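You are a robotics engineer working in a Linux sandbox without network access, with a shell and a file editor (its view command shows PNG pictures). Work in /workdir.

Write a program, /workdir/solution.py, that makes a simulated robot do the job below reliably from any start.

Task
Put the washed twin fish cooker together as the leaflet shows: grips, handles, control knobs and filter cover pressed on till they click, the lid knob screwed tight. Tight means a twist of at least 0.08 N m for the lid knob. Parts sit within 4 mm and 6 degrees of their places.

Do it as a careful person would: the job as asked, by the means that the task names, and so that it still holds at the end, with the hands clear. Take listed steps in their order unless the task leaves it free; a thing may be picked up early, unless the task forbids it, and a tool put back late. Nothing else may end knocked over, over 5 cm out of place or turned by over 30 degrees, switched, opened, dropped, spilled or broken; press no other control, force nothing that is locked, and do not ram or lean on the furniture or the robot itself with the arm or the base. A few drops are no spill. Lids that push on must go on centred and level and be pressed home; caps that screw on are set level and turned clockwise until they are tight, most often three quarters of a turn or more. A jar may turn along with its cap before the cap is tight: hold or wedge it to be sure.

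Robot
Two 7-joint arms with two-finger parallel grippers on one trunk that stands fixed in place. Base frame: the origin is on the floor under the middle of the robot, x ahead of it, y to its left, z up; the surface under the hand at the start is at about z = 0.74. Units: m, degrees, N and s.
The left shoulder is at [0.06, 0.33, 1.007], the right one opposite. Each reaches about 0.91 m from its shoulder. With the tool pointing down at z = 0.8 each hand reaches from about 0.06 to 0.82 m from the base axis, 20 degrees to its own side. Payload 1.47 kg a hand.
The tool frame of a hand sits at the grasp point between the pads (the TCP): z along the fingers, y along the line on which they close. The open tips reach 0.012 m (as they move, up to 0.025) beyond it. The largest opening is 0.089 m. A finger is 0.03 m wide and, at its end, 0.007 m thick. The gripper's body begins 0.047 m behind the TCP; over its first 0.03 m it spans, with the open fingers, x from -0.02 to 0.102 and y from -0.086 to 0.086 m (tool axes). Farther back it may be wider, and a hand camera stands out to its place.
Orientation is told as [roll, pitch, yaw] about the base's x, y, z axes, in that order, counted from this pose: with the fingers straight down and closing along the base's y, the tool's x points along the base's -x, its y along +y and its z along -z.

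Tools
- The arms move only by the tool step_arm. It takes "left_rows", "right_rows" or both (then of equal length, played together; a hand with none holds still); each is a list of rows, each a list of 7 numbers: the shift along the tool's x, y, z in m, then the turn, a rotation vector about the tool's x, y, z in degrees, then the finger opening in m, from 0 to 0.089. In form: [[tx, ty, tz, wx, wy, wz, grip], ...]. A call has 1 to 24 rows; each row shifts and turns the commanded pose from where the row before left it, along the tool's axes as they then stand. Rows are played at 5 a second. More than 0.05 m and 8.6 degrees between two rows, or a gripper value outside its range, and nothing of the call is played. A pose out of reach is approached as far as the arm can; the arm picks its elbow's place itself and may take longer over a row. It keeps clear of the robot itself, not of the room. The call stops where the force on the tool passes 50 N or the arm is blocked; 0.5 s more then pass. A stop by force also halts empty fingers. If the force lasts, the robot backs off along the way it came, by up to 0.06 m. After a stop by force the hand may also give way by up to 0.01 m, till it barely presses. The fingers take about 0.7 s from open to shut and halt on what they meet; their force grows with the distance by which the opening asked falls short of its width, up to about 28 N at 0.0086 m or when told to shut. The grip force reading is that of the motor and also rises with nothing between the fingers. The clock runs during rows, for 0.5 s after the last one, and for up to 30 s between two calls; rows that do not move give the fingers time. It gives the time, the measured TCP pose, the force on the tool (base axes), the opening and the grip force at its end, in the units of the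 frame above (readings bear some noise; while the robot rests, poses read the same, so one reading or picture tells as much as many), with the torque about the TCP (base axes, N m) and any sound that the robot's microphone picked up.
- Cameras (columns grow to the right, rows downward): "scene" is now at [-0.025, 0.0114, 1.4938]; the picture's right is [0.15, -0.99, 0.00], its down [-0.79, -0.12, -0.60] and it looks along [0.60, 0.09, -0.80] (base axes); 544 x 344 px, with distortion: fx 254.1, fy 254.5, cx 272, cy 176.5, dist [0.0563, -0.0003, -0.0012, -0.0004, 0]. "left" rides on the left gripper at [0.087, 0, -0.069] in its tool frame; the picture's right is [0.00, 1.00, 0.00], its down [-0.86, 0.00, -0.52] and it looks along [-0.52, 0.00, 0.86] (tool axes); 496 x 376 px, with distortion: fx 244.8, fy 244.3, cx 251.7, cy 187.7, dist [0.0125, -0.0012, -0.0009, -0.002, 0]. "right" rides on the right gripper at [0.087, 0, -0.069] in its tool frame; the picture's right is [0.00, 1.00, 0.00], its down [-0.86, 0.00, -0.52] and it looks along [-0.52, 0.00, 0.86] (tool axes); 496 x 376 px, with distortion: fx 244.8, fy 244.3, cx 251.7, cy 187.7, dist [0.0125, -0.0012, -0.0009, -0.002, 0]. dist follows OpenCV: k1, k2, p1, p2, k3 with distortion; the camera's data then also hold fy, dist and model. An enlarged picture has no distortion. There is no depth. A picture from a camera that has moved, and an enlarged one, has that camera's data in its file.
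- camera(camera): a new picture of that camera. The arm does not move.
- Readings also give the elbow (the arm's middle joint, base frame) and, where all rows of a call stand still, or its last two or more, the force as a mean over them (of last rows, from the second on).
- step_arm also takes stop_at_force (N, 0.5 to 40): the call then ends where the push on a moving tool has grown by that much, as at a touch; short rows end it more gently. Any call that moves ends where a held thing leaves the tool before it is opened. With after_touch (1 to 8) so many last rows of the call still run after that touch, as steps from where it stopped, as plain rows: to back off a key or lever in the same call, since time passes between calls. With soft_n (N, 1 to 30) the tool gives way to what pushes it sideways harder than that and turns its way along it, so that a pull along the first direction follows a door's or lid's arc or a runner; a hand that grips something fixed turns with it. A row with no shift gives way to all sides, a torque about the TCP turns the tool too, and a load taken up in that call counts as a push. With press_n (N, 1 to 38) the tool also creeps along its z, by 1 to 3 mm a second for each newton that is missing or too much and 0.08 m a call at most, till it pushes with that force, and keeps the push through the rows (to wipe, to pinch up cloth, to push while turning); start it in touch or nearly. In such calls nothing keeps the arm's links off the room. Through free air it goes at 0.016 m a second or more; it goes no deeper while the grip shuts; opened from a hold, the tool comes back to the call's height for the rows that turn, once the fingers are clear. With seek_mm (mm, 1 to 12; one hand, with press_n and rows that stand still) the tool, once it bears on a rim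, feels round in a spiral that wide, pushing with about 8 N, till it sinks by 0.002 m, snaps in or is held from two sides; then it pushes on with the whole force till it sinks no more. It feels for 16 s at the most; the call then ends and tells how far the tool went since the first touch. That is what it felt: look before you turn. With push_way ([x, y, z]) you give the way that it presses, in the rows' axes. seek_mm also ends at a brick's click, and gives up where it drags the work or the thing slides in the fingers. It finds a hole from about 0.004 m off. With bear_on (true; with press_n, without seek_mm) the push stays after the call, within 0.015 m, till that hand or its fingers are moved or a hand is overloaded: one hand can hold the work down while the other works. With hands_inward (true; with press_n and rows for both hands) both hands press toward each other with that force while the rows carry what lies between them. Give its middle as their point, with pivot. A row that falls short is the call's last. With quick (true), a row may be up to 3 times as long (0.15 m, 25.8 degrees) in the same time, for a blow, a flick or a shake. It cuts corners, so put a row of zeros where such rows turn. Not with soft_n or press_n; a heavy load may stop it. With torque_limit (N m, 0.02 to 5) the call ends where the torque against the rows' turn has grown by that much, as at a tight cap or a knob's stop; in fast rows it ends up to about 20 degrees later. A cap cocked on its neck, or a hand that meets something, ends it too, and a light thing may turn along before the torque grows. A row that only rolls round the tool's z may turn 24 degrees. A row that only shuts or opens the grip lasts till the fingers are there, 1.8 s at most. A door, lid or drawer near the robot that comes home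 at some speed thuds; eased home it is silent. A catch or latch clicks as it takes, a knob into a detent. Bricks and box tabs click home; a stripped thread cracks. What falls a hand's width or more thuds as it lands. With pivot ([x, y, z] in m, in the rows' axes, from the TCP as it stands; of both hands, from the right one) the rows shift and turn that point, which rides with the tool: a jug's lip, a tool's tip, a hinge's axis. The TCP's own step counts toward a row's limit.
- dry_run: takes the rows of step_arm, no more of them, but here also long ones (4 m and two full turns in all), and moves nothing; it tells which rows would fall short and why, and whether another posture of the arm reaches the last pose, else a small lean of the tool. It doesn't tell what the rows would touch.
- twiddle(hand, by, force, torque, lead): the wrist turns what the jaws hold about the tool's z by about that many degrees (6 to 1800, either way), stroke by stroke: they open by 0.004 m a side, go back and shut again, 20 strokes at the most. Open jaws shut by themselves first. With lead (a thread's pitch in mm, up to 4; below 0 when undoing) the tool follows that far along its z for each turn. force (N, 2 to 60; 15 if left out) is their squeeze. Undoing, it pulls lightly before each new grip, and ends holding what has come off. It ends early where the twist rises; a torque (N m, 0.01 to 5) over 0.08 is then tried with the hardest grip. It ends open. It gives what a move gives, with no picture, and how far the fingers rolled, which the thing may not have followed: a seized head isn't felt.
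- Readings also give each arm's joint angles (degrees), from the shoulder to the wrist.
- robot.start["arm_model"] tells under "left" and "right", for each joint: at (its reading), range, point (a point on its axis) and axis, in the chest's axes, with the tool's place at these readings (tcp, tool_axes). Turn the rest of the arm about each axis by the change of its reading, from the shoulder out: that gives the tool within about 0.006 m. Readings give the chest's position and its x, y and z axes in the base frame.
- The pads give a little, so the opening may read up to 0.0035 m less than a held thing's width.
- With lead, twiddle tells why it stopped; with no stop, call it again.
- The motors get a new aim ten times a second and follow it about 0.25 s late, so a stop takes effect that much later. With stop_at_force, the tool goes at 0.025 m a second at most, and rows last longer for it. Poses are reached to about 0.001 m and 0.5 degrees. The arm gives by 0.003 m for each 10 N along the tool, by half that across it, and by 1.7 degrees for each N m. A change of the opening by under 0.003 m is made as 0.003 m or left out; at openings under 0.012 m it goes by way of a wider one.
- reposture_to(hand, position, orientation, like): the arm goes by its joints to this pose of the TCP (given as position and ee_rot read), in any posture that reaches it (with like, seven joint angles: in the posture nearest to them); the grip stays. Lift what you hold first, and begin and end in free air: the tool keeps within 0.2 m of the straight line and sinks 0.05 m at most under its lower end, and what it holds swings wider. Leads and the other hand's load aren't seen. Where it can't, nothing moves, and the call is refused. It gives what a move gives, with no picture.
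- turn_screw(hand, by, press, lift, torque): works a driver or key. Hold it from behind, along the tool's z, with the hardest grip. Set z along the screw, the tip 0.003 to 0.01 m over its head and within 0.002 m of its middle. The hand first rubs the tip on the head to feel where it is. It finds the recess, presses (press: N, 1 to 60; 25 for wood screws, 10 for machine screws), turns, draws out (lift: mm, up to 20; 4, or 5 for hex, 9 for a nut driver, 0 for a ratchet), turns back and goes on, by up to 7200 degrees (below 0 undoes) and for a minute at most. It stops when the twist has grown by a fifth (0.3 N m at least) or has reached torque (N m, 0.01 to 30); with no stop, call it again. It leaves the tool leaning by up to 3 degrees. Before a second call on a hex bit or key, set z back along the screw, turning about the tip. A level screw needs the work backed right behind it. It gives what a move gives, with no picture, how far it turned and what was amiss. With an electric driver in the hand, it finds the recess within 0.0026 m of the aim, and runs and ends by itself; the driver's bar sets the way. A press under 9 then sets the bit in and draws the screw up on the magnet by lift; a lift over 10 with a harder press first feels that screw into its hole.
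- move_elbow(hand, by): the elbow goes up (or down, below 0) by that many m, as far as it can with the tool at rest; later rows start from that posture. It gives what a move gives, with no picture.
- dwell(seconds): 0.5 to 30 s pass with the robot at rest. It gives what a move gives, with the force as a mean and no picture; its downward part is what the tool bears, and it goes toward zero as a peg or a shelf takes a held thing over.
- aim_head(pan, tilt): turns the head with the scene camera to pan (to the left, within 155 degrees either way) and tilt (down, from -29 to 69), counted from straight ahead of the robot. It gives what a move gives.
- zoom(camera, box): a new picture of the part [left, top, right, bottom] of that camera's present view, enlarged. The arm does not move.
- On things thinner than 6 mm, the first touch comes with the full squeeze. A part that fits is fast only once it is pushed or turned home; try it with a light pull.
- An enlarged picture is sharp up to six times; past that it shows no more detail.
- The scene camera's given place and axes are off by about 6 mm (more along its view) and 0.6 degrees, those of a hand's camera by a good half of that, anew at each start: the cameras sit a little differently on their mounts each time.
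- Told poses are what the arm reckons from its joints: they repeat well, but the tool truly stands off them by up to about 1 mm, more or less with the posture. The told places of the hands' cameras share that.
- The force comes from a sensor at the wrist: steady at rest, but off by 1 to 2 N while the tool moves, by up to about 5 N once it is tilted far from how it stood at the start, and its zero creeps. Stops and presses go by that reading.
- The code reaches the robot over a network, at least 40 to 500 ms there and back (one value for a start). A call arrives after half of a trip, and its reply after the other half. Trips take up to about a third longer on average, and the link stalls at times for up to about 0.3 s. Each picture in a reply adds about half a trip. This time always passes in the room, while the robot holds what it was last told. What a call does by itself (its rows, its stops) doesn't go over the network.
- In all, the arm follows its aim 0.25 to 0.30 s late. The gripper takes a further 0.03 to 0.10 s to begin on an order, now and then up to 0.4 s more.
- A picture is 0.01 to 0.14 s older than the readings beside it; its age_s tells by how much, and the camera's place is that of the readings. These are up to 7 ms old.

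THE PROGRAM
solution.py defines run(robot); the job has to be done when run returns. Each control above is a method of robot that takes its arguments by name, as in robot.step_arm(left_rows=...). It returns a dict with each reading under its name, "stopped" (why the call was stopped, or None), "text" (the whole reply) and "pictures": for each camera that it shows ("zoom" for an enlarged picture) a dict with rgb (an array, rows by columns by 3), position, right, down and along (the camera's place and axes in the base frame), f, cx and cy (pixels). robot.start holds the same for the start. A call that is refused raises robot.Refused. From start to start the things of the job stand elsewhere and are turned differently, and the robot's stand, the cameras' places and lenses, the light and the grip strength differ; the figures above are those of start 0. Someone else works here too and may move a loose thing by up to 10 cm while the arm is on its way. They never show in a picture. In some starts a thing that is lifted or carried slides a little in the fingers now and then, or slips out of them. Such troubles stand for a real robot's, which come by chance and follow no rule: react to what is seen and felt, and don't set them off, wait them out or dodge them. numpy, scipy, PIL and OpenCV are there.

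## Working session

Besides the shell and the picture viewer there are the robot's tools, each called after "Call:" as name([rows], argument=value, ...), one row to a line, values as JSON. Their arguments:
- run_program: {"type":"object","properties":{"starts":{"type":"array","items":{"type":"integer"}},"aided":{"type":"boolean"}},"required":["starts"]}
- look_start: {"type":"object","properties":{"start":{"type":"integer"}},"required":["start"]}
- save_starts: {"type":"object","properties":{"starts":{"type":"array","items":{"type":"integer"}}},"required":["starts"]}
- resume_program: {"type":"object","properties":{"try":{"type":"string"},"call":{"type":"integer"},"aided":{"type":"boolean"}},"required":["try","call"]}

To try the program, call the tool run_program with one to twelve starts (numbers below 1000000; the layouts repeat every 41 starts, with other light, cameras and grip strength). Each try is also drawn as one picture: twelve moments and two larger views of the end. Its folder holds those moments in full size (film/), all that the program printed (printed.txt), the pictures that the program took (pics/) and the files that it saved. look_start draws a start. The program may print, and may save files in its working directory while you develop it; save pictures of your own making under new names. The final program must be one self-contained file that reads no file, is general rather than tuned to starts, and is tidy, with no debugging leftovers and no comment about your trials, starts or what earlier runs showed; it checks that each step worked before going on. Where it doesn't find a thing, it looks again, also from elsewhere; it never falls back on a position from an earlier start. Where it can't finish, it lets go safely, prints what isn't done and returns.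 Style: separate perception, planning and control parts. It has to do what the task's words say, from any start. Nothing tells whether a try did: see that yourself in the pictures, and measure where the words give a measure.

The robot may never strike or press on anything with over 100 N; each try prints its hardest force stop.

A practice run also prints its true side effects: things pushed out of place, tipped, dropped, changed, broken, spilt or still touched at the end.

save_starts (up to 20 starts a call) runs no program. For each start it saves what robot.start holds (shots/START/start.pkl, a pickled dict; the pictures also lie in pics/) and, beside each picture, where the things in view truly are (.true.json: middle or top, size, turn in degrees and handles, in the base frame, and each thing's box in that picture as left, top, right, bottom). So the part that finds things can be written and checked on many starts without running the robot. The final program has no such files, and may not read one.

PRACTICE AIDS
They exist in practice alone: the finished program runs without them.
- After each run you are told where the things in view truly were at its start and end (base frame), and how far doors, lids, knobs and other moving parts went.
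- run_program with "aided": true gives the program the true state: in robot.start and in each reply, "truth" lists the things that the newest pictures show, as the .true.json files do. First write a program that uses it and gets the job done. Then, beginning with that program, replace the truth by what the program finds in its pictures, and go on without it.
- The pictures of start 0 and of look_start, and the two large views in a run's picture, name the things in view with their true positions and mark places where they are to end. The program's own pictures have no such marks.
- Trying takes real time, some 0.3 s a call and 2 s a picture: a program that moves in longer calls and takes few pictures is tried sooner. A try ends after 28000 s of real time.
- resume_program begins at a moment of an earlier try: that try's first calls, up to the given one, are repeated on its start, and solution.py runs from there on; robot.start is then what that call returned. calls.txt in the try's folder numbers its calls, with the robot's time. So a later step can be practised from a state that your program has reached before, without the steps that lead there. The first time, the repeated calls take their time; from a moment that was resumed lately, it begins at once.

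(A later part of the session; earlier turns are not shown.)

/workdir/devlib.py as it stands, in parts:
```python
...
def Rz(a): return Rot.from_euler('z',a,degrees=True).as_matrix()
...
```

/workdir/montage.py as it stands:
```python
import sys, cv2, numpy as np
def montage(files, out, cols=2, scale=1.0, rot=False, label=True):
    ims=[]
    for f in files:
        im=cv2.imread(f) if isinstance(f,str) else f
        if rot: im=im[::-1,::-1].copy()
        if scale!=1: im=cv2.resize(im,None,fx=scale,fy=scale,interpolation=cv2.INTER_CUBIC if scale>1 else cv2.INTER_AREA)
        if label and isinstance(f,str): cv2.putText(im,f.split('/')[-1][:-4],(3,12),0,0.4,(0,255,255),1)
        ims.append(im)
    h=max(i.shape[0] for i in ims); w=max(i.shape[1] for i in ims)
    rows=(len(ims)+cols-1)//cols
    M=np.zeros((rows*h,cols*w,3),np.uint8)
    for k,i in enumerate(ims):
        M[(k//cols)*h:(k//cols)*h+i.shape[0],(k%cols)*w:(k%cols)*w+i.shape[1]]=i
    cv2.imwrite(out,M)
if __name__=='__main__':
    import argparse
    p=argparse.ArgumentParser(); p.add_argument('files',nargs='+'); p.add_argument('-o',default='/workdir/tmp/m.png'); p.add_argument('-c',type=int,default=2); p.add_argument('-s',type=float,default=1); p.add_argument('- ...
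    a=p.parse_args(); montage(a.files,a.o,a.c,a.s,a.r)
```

```bash
cd /workdir
cat > ba.py <<'EOF'
import sys; sys.path.insert(0,'/workdir')
from devlib import *
from scipy.optimize import least_squares
def camR(c): 
    R=np.array([c['right'],c['down'],c['along']]).T
    u,s,v=np.linalg.svd(R); return u@v
def norm_pts(c,uv):
    K=np.array([[c['f'],0,c['cx']],[0,c.get('fy',c['f']),c['cy']],[0,0,1]])
    return cv2.undistortPoints(uv.reshape(-1,1,2).astype('f8'),K,np.array(c.get('dist',np.zeros(5)),float)).reshape(-1,2)
def feats(c):
    g=cv2.cvtColor(c['rgb'],cv2.COLOR_RGB2GRAY)
    k,d=cv2.SIFT_create(contrastThreshold=0.01,enable_precise_upscale=True).detectAndCompute(g,None)
    uv=np.array([p.pt for p in k])
    n=norm_pts(c,uv+OFF); return np.c_[n,np.ones(len(n))],d
OFF=0.0
def calibrate(shots,verbose=True,perview=False):
    F=[feats(c) for c in shots]; Rs=np.array([camR(c) for c in shots]); Ps=np.array([c['position'] for c in shots])
    A=[];B=[];I=[];J=[]
    for i in range(len(shots)):
        for j in range(i):
            m=cv2.BFMatcher().knnMatch(F[i][1],F[j][1],k=2)
            m=[a for a,b in m if a.distance<0.75*b.distance]
            for a in m: A.append(F[i][0][a.queryIdx]);B.append(F[j][0][a.trainIdx]);I.append(i);J.append(j)
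    A,B,I,J=map(np.array,(A,B,I,J))
    n=len(shots)
    def poses(x):
        R=Rs@Rot.from_rotvec(x[:3]).as_matrix(); P=Ps+Rs@x[3:6]
        if len(x)>6:
            y=x[6:].reshape(n,6); R=R@Rot.from_rotvec(y[:,:3]).as_matrix(); P=P+y[:,3:]
        return R,P
    def res(x,k,full=False):
        R,P=poses(x)
        a=np.einsum('nij,nj->ni',R[I[k]],A[k]);b=np.einsum('nij,nj->ni',R[J[k]],B[k])
        a/=np.linalg.norm(a,axis=1)[:,None];b/=np.linalg.norm(b,axis=1)[:,None]
        t=P[J[k]]-P[I[k]]; c=np.cross(a,b); s=np.linalg.norm(c,axis=1)
        d=(t*c).sum(1)/s
        la=(np.cross(t,b)*c).sum(1)/s**2; lb=(np.cross(t,a)*c).sum(1)/s**2
        if full: return d,la,lb,P[I[k]]+la[:,None]*a,s
        return d/np.hypot(la,lb)*245
    k=np.arange(len(A)); d,la,lb,X,s=res(np.zeros(6),k,True)
    k=k[(abs(d)<0.012)&(la>0.12)&(lb>0.12)&(X[:,2]>0.72)&(X[:,2]<1.05)&(s>0.1)]
    x=np.zeros(6)
    for fs in (2,1,0.4): x=least_squares(res,x,args=(k,),loss='cauchy',f_scale=fs,x_scale=0.01).x
    r=res(x,k)
    if verbose: print(len(k),'rot deg',np.degrees(x[:3]).round(3),'t mm',(x[3:]*1e3).round(2),'med',np.median(abs(r)))
    if perview:
        k=k[abs(r)<2]
        x0=np.r_[x,np.zeros(6*n)]
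        w=np.tile([1/0.001]*3+[1/0.0005]*3,n)*0.3
        x=least_squares(lambda x:np.r_[res(x,k),x[6:]*w],x0,loss='cauchy',f_scale=0.4,x_scale=0.01,max_nfev=30).x
        r=res(x,k); y=x[6:].reshape(n,6)
        print('perview: rot deg',np.degrees(x[:3]).round(3),'t mm',(x[3:6]*1e3).round(2),'med',np.median(abs(r)),'view sd',np.degrees(y[:,:3].std(0)).round(3),(y[:,3:].std(0)*1e3).round(2))
    d,la,lb,X,s=res(x,k,True)
    ok=(abs(r)<0.5)&(s>0.3)
    h,e=np.histogram(X[ok,2],np.arange(0.73,0.76,0.001)); print(dict(zip(e.round(3).tolist(),h.tolist())))
    return x,poses(x)
if __name__=='__main__':
    S=pickle.load(open(sys.argv[1],'rb'))
    out=[]
    for h in ('left','right'):
        sh=[c for c in S if c['cam']==h]
        wide=[c for c in sh if c['box'] is None]
        x,(R,P)=calibrate(wide,perview=True)
        k=-1
        for c in sh:
            if c['box'] is None: k+=1
            c['R']=R[k]; c['P']=P[k]; out.append(c)
    pickle.dump(out,open(sys.argv[2],'wb'))
EOF
time python3 ba.py runs/007_start0/shots.pkl tmp/cal7.pkl
```

```text
1145 rot deg [-0.089  0.107  0.034] t mm [-1.03 -1.99  2.4 ] med 0.579551842701719
perview: rot deg [-0.07  0.11  0.03] t mm [-1.1  -2.4   3.46] med 0.2884465420668092 view sd [0.02  0.022 0.066] [0.2  0.19 0.36]
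{0.73: 1, 0.731: 0, 0.732: 2, 0.733: 1, 0.734: 4, 0.735: 4, 0.736: 0, 0.737: 0, 0.738: 2, 0.739: 3, 0.74: 6, 0.741: 6, 0.742: 1, 0.743: 4, 0.744: 5, 0.745: 8, 0.746: 11, 0.747: 5, 0.748: 5, 0.749: 3, 0.75: 5, 0.751: 6, 0.752: 6, 0.753: 6, 0.754: 13, 0.755: 10, 0.756: 9, 0.757: 7, 0.758: 6, 0.759: 9}
215 rot deg [0.329 0.128 0.344] t mm [ 1.28 -0.59  1.74] med 0.32347405303333193
perview: rot deg [0.042 0.235 0.328] t mm [ 0.71 -2.41  3.09] med 0.1671968700047619 view sd [0.011 0.018 0.02 ] [0.17 0.34 0.5 ]
{0.73: 0, 0.731: 0, 0.732: 0, 0.733: 0, 0.734: 0, 0.735: 0, 0.736: 0, 0.737: 1, 0.738: 1, 0.739: 1, 0.74: 0, 0.741: 0, 0.742: 0, 0.743: 0, 0.744: 1, 0.745: 1, 0.746: 0, 0.747: 3, 0.748: 1, 0.749: 1, 0.75: 1, 0.751: 4, 0.752: 6, 0.753: 3, 0.754: 3, 0.755: 0, 0.756: 3, 0.757: 1, 0.758: 7, 0.759: 4}
real	0m5.950s
user	0m10.396s
sys	0m0.365s
```

```bash
cd /workdir; cat > ortho.py <<'EOF'
import sys; sys.path.insert(0,'/workdir')
from devlib import *
from montage import montage
def proj(c,X):
    d=(X-c['P'])@c['R']; x=d[...,0]/d[...,2]; y=d[...,1]/d[...,2]
    if 'dist' in c:
        k1,k2,p1,p2,k3=c['dist']; r2=x*x+y*y; k=1+k1*r2+k2*r2*r2
        x,y=x*k+2*p1*x*y+p2*(r2+2*x*x), y*k+p1*(r2+2*y*y)+2*p2*x*y
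    return c['cx']+c['f']*x, c['cy']+c.get('fy',c['f'])*y
def ortho(c,org,yaw,rng,z,S,plane='z',grid=10,gamma=0.7):
    """rng in mm (x0,x1,y0,y1), S px per mm"""
    a,b=np.meshgrid(np.arange(rng[0],rng[1],1/S),np.arange(rng[3],rng[2],-1/S))
    zz=np.full_like(a,z)
    L={'z':(a,b,zz),'y':(a,zz,b),'x':(zz,a,b)}[plane]
    X=np.stack(L,-1)*1e-3@Rz(yaw).T+org
    u,v=proj(c,X)
    im=cv2.remap(c['rgb'][...,::-1].copy(),u.astype('f4'),v.astype('f4'),cv2.INTER_CUBIC)
    im=((im/255.)**gamma*255).astype('u1'); o=im.copy()
    for x in range(int(np.ceil(rng[0]/grid))*grid,int(rng[1]),grid):
        p=int(round((x-rng[0])*S)); cv2.line(o,(p,0),(p,o.shape[0]),(0,255,0),1)
    for y in range(int(np.ceil(rng[2]/grid))*grid,int(rng[3]),grid):
        p=int(round((rng[3]-y)*S)); cv2.line(o,(0,p),(o.shape[1],p),(0,255,0),1)
    im=cv2.addWeighted(im,0.8,o,0.2,0)
    st=grid*int(np.ceil(34/(grid*S)))
    for x in range(int(np.ceil(rng[0]/st))*st,int(rng[1]),st): cv2.putText(im,str(x),(int((x-rng[0])*S)-8,im.shape[0]-3),0,0.35,(0,255,255),1)
    for y in range(int(np.ceil(rng[2]/st))*st,int(rng[3]),st): cv2.putText(im,str(y),(1,int((rng[3]-y)*S)+3),0,0.35,(0,255,255),1)
    return im
def load(f='tmp/cal7.pkl'): return pickle.load(open(f,'rb'))
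EOF
python3 - <<'EOF'
from ortho import *
S=load()
print(' '.join(f"{i}:{c['tag']}{'' if c['box'] is None else 'Z'}" for i,c in enumerate(S)))
org=np.array([0.631,0.26,0.74])
ims=[ortho(S[i],org,-82,(-170,170,-140,140),z,2.6) for i,z in ((7,125),(14,125),(1,125),(7,90))]
montage(ims,'tmp/m.png',2)
EOF
```

```text
0:housing 1:housingZ 2:housing 3:housingZ 4:housing 5:housingZ 6:housing 7:housingZ 8:housing 9:housingZ 10:housing 11:housingZ 12:housingZ 13:housing 14:housingZ 15:housingZ 16:housing 17:housingZ 18:housingZ 19:housing 20:housingZ 21:heater 22:heaterZ 23:heater 24:heaterZ 25:heater 26:heaterZ 27:heaterZ 28:heater 29:heaterZ 30:heater 31:heaterZ 32:pot 33:potZ 34:pot 35:potZ 36:pot 37:potZ 38:small 39:smallZ 40:smallZ 41:small 42:smallZ 43:smallZ 44:small 45:smallZ 46:smallZ 47:smallZ 48:small 49:smallZ 50:smallZ 51:smallZ 52:basket 53:basketZ 54:basketZ 55:basket 56:basketZ 57:basketZ 58:lid 59:lidZ 60:lidZ 61:lid 62:lidZ 63:lidZ 64:lidZ 65:lid 66:lidZ 67:lidZ 68:tray 69:trayZ 70:trayZ 71:tray 72:trayZ 73:trayZ 74:tray 75:trayZ 76:trayZ 77:tray 78:trayZ 79:trayZ 80:guard 81:guardZ 82:guard 83:guardZ
```

View /workdir/tmp/m.png

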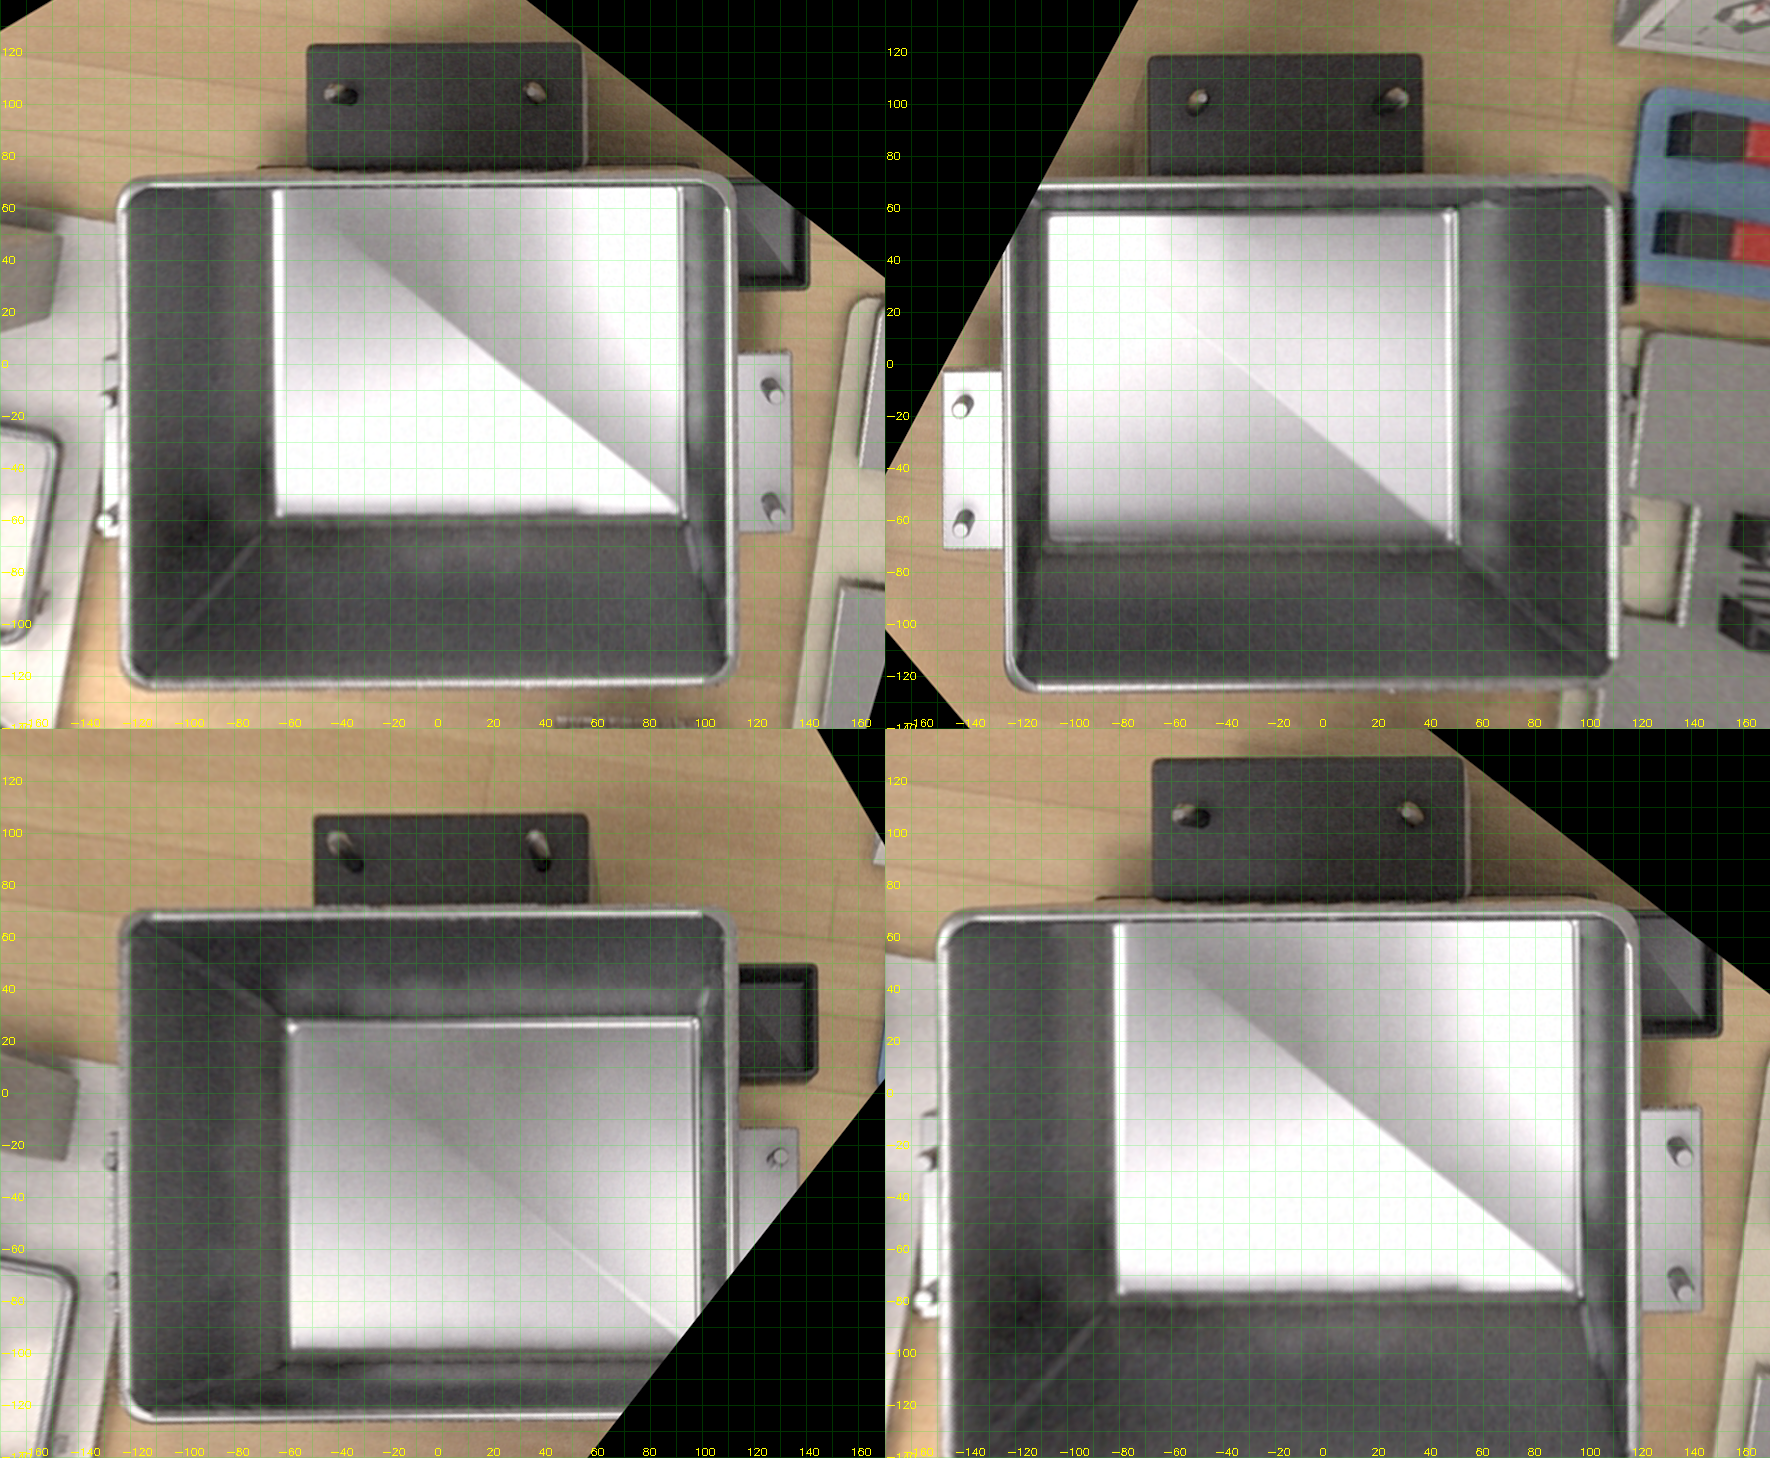

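```bash
cd /workdir; python3 - <<'EOF'
from ortho import *
S=load()
ims=[]
for i in (3,9,17,27,31,35,39,53,54,56,57,64,76,83,18,49):
    im=S[i]['rgb'][...,::-1].copy(); im=((im/255.)**0.75*255).astype('u1'); cv2.putText(im,str(i),(3,14),0,0.5,(0,255,255),1); ims.append(im)
montage(ims,'tmp/m.png',4,0.85)
EOF
```

```text
(no output)
```

View /workdir/tmp/m.png

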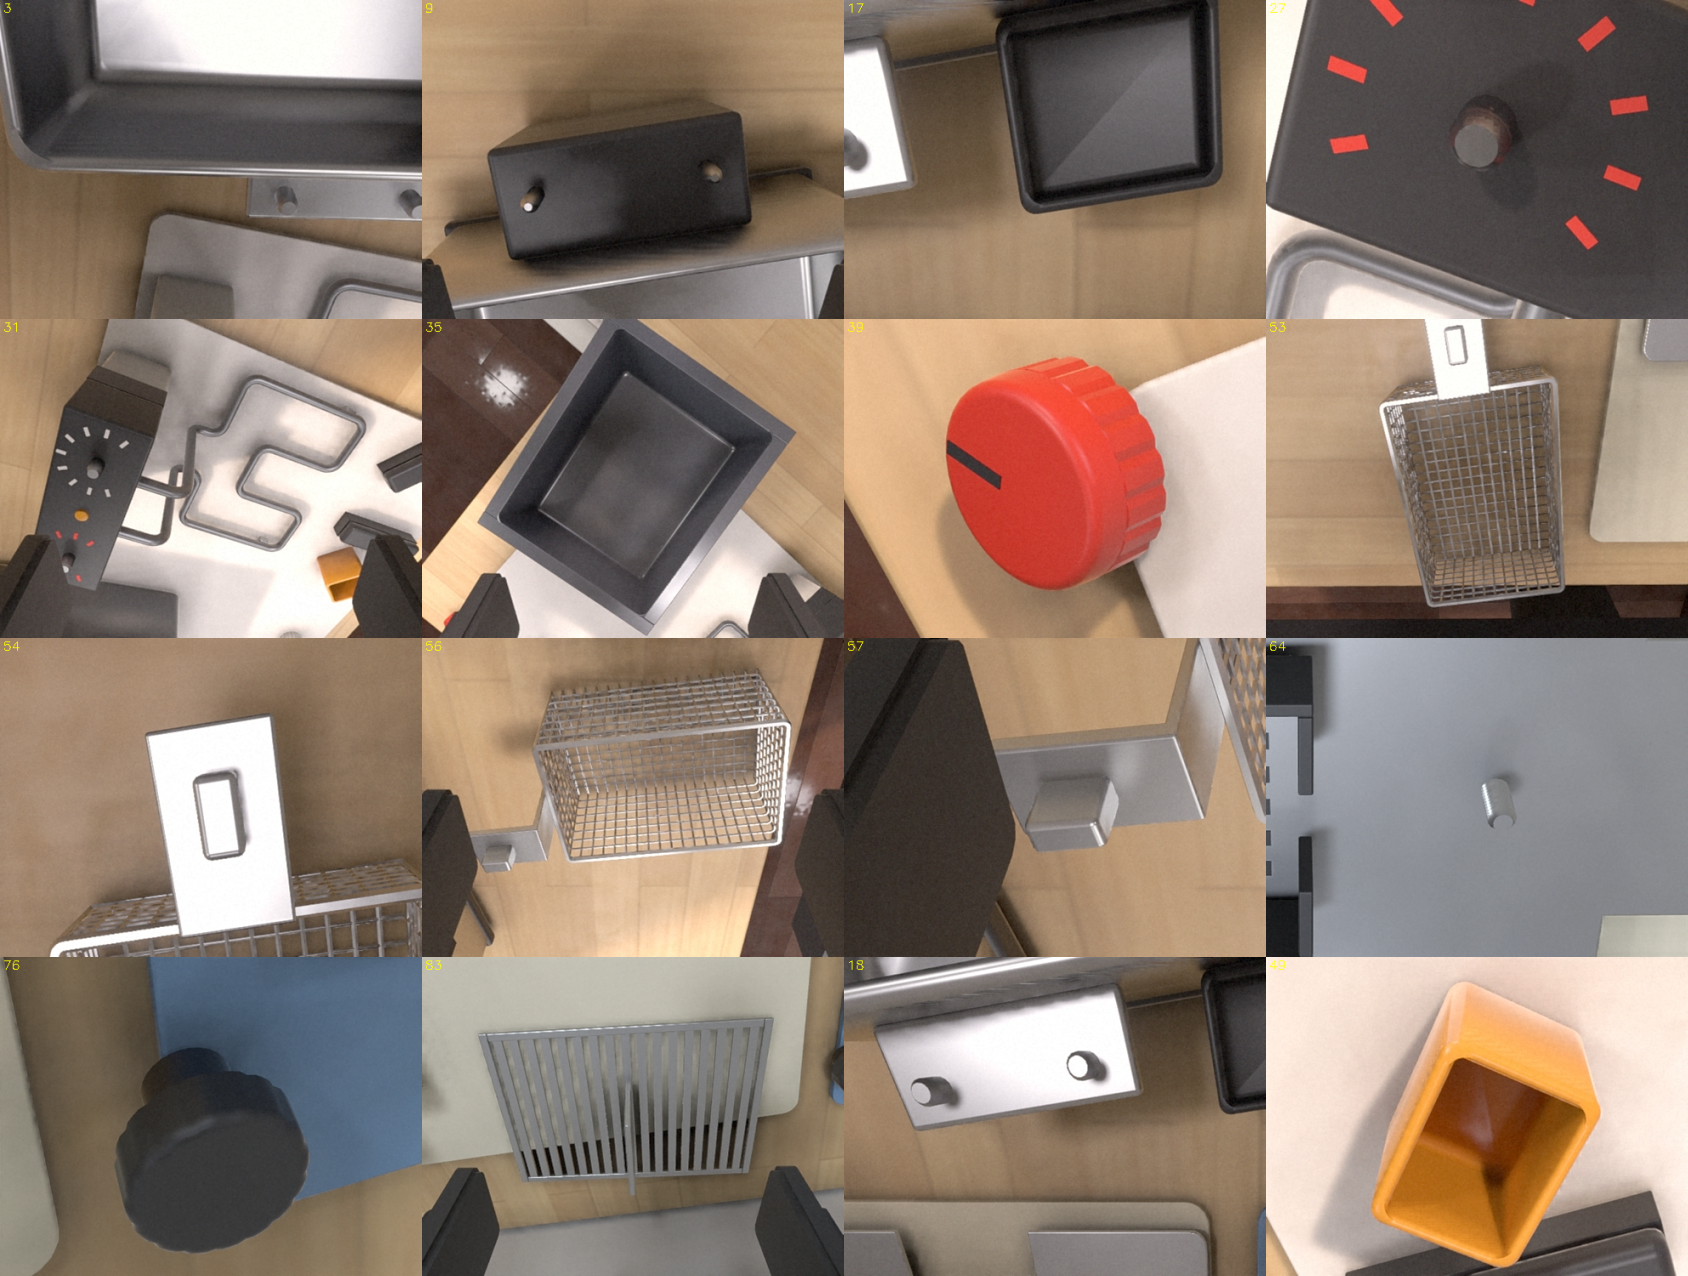

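```bash
cd /workdir; python3 - <<'EOF'
from ortho import *
S=load()
h=np.array([0.524,0.561,0.748]); b=np.array([0.358,0.142,0.74]); l=np.array([0.536,-0.055,0.748]); g=np.array([0.53,-0.365,0.748]); p=np.array([0.592,0.857,0.748])
ims=[ortho(S[29],h,-92,(-100,100,-120,80),3,2.7),ortho(S[26],h,-92,(-67,67,30,130),128,4,grid=5),ortho(S[31],h,-92,(-100,100,-10,150),18,2.7,'x'),
ortho(S[53],b,98,(-60,60,-95,95),56,2.8),ortho(S[56],b,98,(-95,95,-10,110),0,2.8,'x'),ortho(S[53],b,98,(-60,60,-95,95),84,2.8),
ortho(S[66],l,0,(-135,135,-115,115),5,2),ortho(S[81],g,173,(-110,110,-85,85),4,2.45),ortho(S[35],p,-174,(-135,135,-115,115),100,2)]
montage(ims,'tmp/m.png',3)
EOF
```

```text
(no output)
```

View /workdir/tmp/m.png

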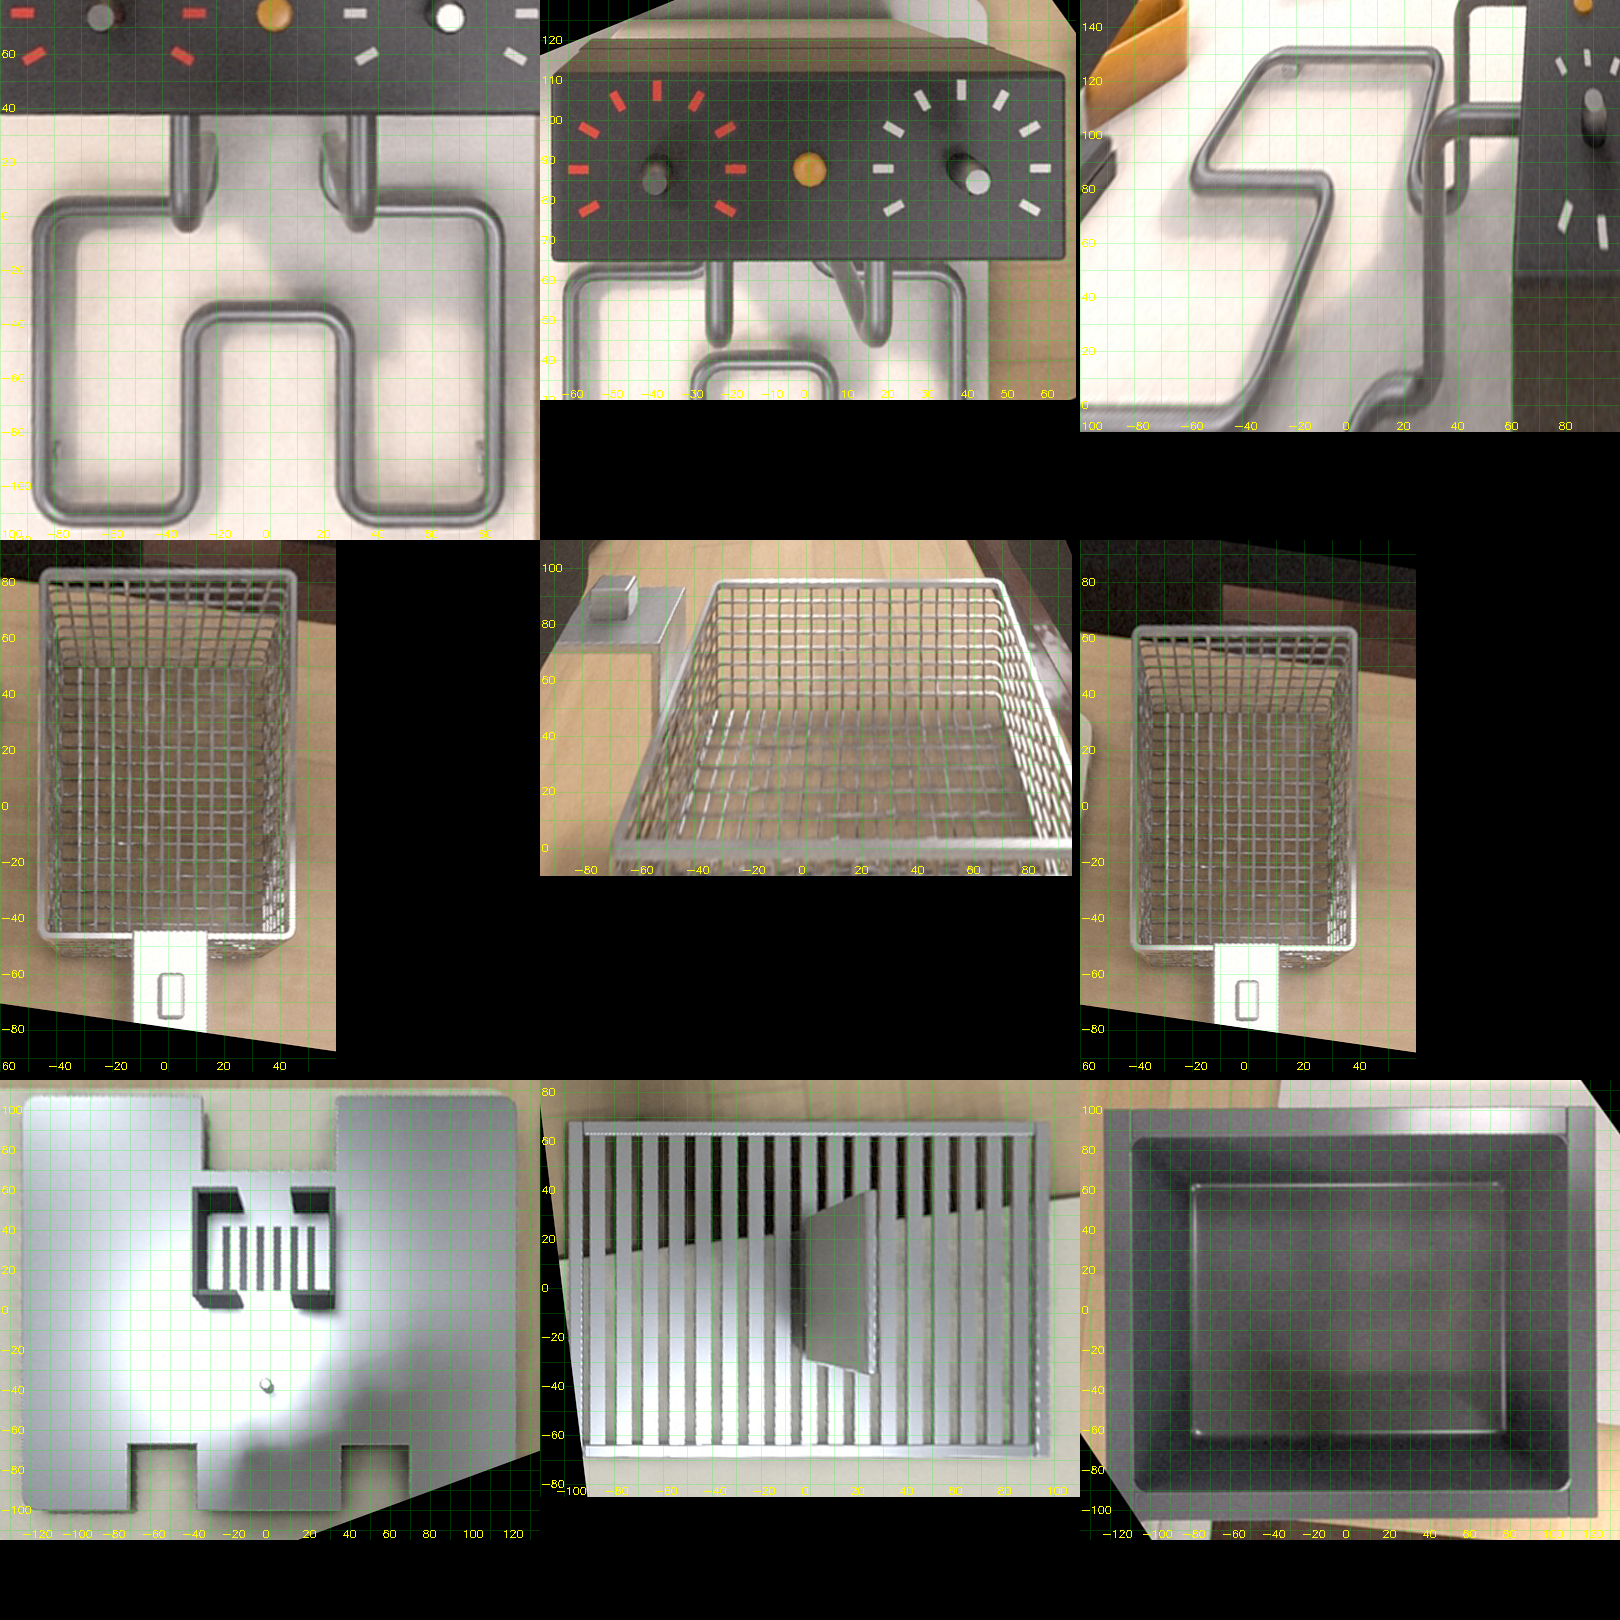

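```bash
cd /workdir; python3 - <<'EOF'
from ortho import *
S=load()
for i in (1,7,14,24,29,33,53,59,66,81,22,26,60):
    z=S[i]; j=i
    while S[j]['box'] is not None: j-=1
    w=S[j]
    H,W=z['rgb'].shape[:2]
    u,v=np.meshgrid(np.arange(W),np.arange(H))
    ray=np.stack([(u-z['cx'])/z['f'],(v-z['cy'])/z['f'],np.ones_like(u)],-1)@z['R'].T+z['P']
    uu,vv=proj(w,ray)
    a=cv2.remap(cv2.cvtColor(w['rgb'],cv2.COLOR_RGB2GRAY),uu.astype('f4'),vv.astype('f4'),cv2.INTER_CUBIC).astype('f4')
    k=z['f']/w['f']
    b=cv2.GaussianBlur(cv2.cvtColor(z['rgb'],cv2.COLOR_RGB2GRAY).astype('f4'),(0,0),0.6*k)
    M=np.eye(2,3,dtype='f4')
    m=np.zeros((H,W),'u1'); m[15:-15,15:-15]=1
    cc,M=cv2.findTransformECC(b,a,M,cv2.MOTION_TRANSLATION,(3,50,1e-6),m,1)
    print(i,'k=%.2f'%k,'shift zoom px',M[:,2].round(2),'if half px conv:',round(-0.5*(k-1),2),z['box'],z['cx'],z['cy'],z['rgb'].shape)
EOF
```

```text
1 k=1.33 shift zoom px [-0.33 -0.16] if half px conv: -0.17 [np.float64(63.94394551654415), np.float64(0.0), np.float64(437.7392537714038), np.float64(283.36095948352266)] 247.7 248.1 (375, 496, 3)
7 k=1.33 shift zoom px [-0.03  0.02] if half px conv: -0.17 [np.float64(65.32544841824316), np.float64(0.0), np.float64(439.03467404914966), np.float64(283.29570330084846)] 246.4 248.1 (375, 496, 3)
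14 k=1.33 shift zoom px [-0.18 -0.05] if half px conv: -0.17 [np.float64(64.84846267873436), np.float64(0.0), np.float64(438.66223691510913), np.float64(283.37495788886474)] 246.4 248.1 (375, 496, 3)
24 k=1.78 shift zoom px [-0.48 -0.86] if half px conv: -0.39 [np.float64(111.4919601626084), np.float64(82.92758169847141), np.float64(389.7119931964996), np.float64(293.8363164177115)] 249.2 185.8 (375, 496, 3)
29 k=1.74 shift zoom px [ 0.08 -0.58] if half px conv: -0.37 [np.float64(109.14004526802333), np.float64(31.181854135220675), np.float64(394.1543848548083), np.float64(247.24111156391254)] 247.3 271.6 (375, 496, 3)
33 k=1.42 shift zoom px [-0.71  0.01] if half px conv: -0.21 [np.float64(77.63658240789499), np.float64(5.473083193701285), np.float64(427.95057475217817), np.float64(271.0336902933998)] 245.0 257.0 (375, 496, 3)
53 k=2.01 shift zoom px [-0.99 -0.45] if half px conv: -0.51 [np.float64(128.227755320183), np.float64(45.143489092984154), np.float64(374.4310223883896), np.float64(231.78144961243106)] 248.5 285.8 (375, 496, 3)
59 k=1.41 shift zoom px [-0.23 -0.07] if half px conv: -0.21 [np.float64(75.5398445784966), np.float64(6.713600251715434), np.float64(428.73735031758576), np.float64(274.46009653779913)] 245.7 253.1 (375, 496, 3)
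66 k=1.40 shift zoom px [-0.16 -0.19] if half px conv: -0.2 [np.float64(73.6211913686609), np.float64(2.8880913690686327), np.float64(429.71465888546106), np.float64(272.829913518901)] 246.4 255.9 (375, 496, 3)
81 k=1.63 shift zoom px [0.19 0.32] if half px conv: -0.31 [np.float64(99.79346674459268), np.float64(23.803194825351397), np.float64(404.1847498636322), np.float64(254.55142557688134)] 246.5 265.2 (375, 496, 3)
22 k=2.52 shift zoom px [-0.05  0.13] if half px conv: -0.76 [np.float64(153.46816473657486), np.float64(63.27090969167983), np.float64(349.97466258684767), np.float64(212.2355129007576)] 247.8 313.6 (375, 496, 3)
26 k=2.25 shift zoom px [-0.73 -0.58] if half px conv: -0.63 [np.float64(142.77124591879402), np.float64(55.90065933349891), np.float64(362.7192749560321), np.float64(222.63545553914716)] 244.4 295.4 (375, 496, 3)
60 k=3.68 shift zoom px [-1.46 -0.82] if half px conv: -1.34 [np.float64(184.64773038306663), np.float64(66.60249638086617), np.float64(319.81828522111886), np.float64(169.07049762906703)] 244.5 443.4 (375, 496, 3)
```

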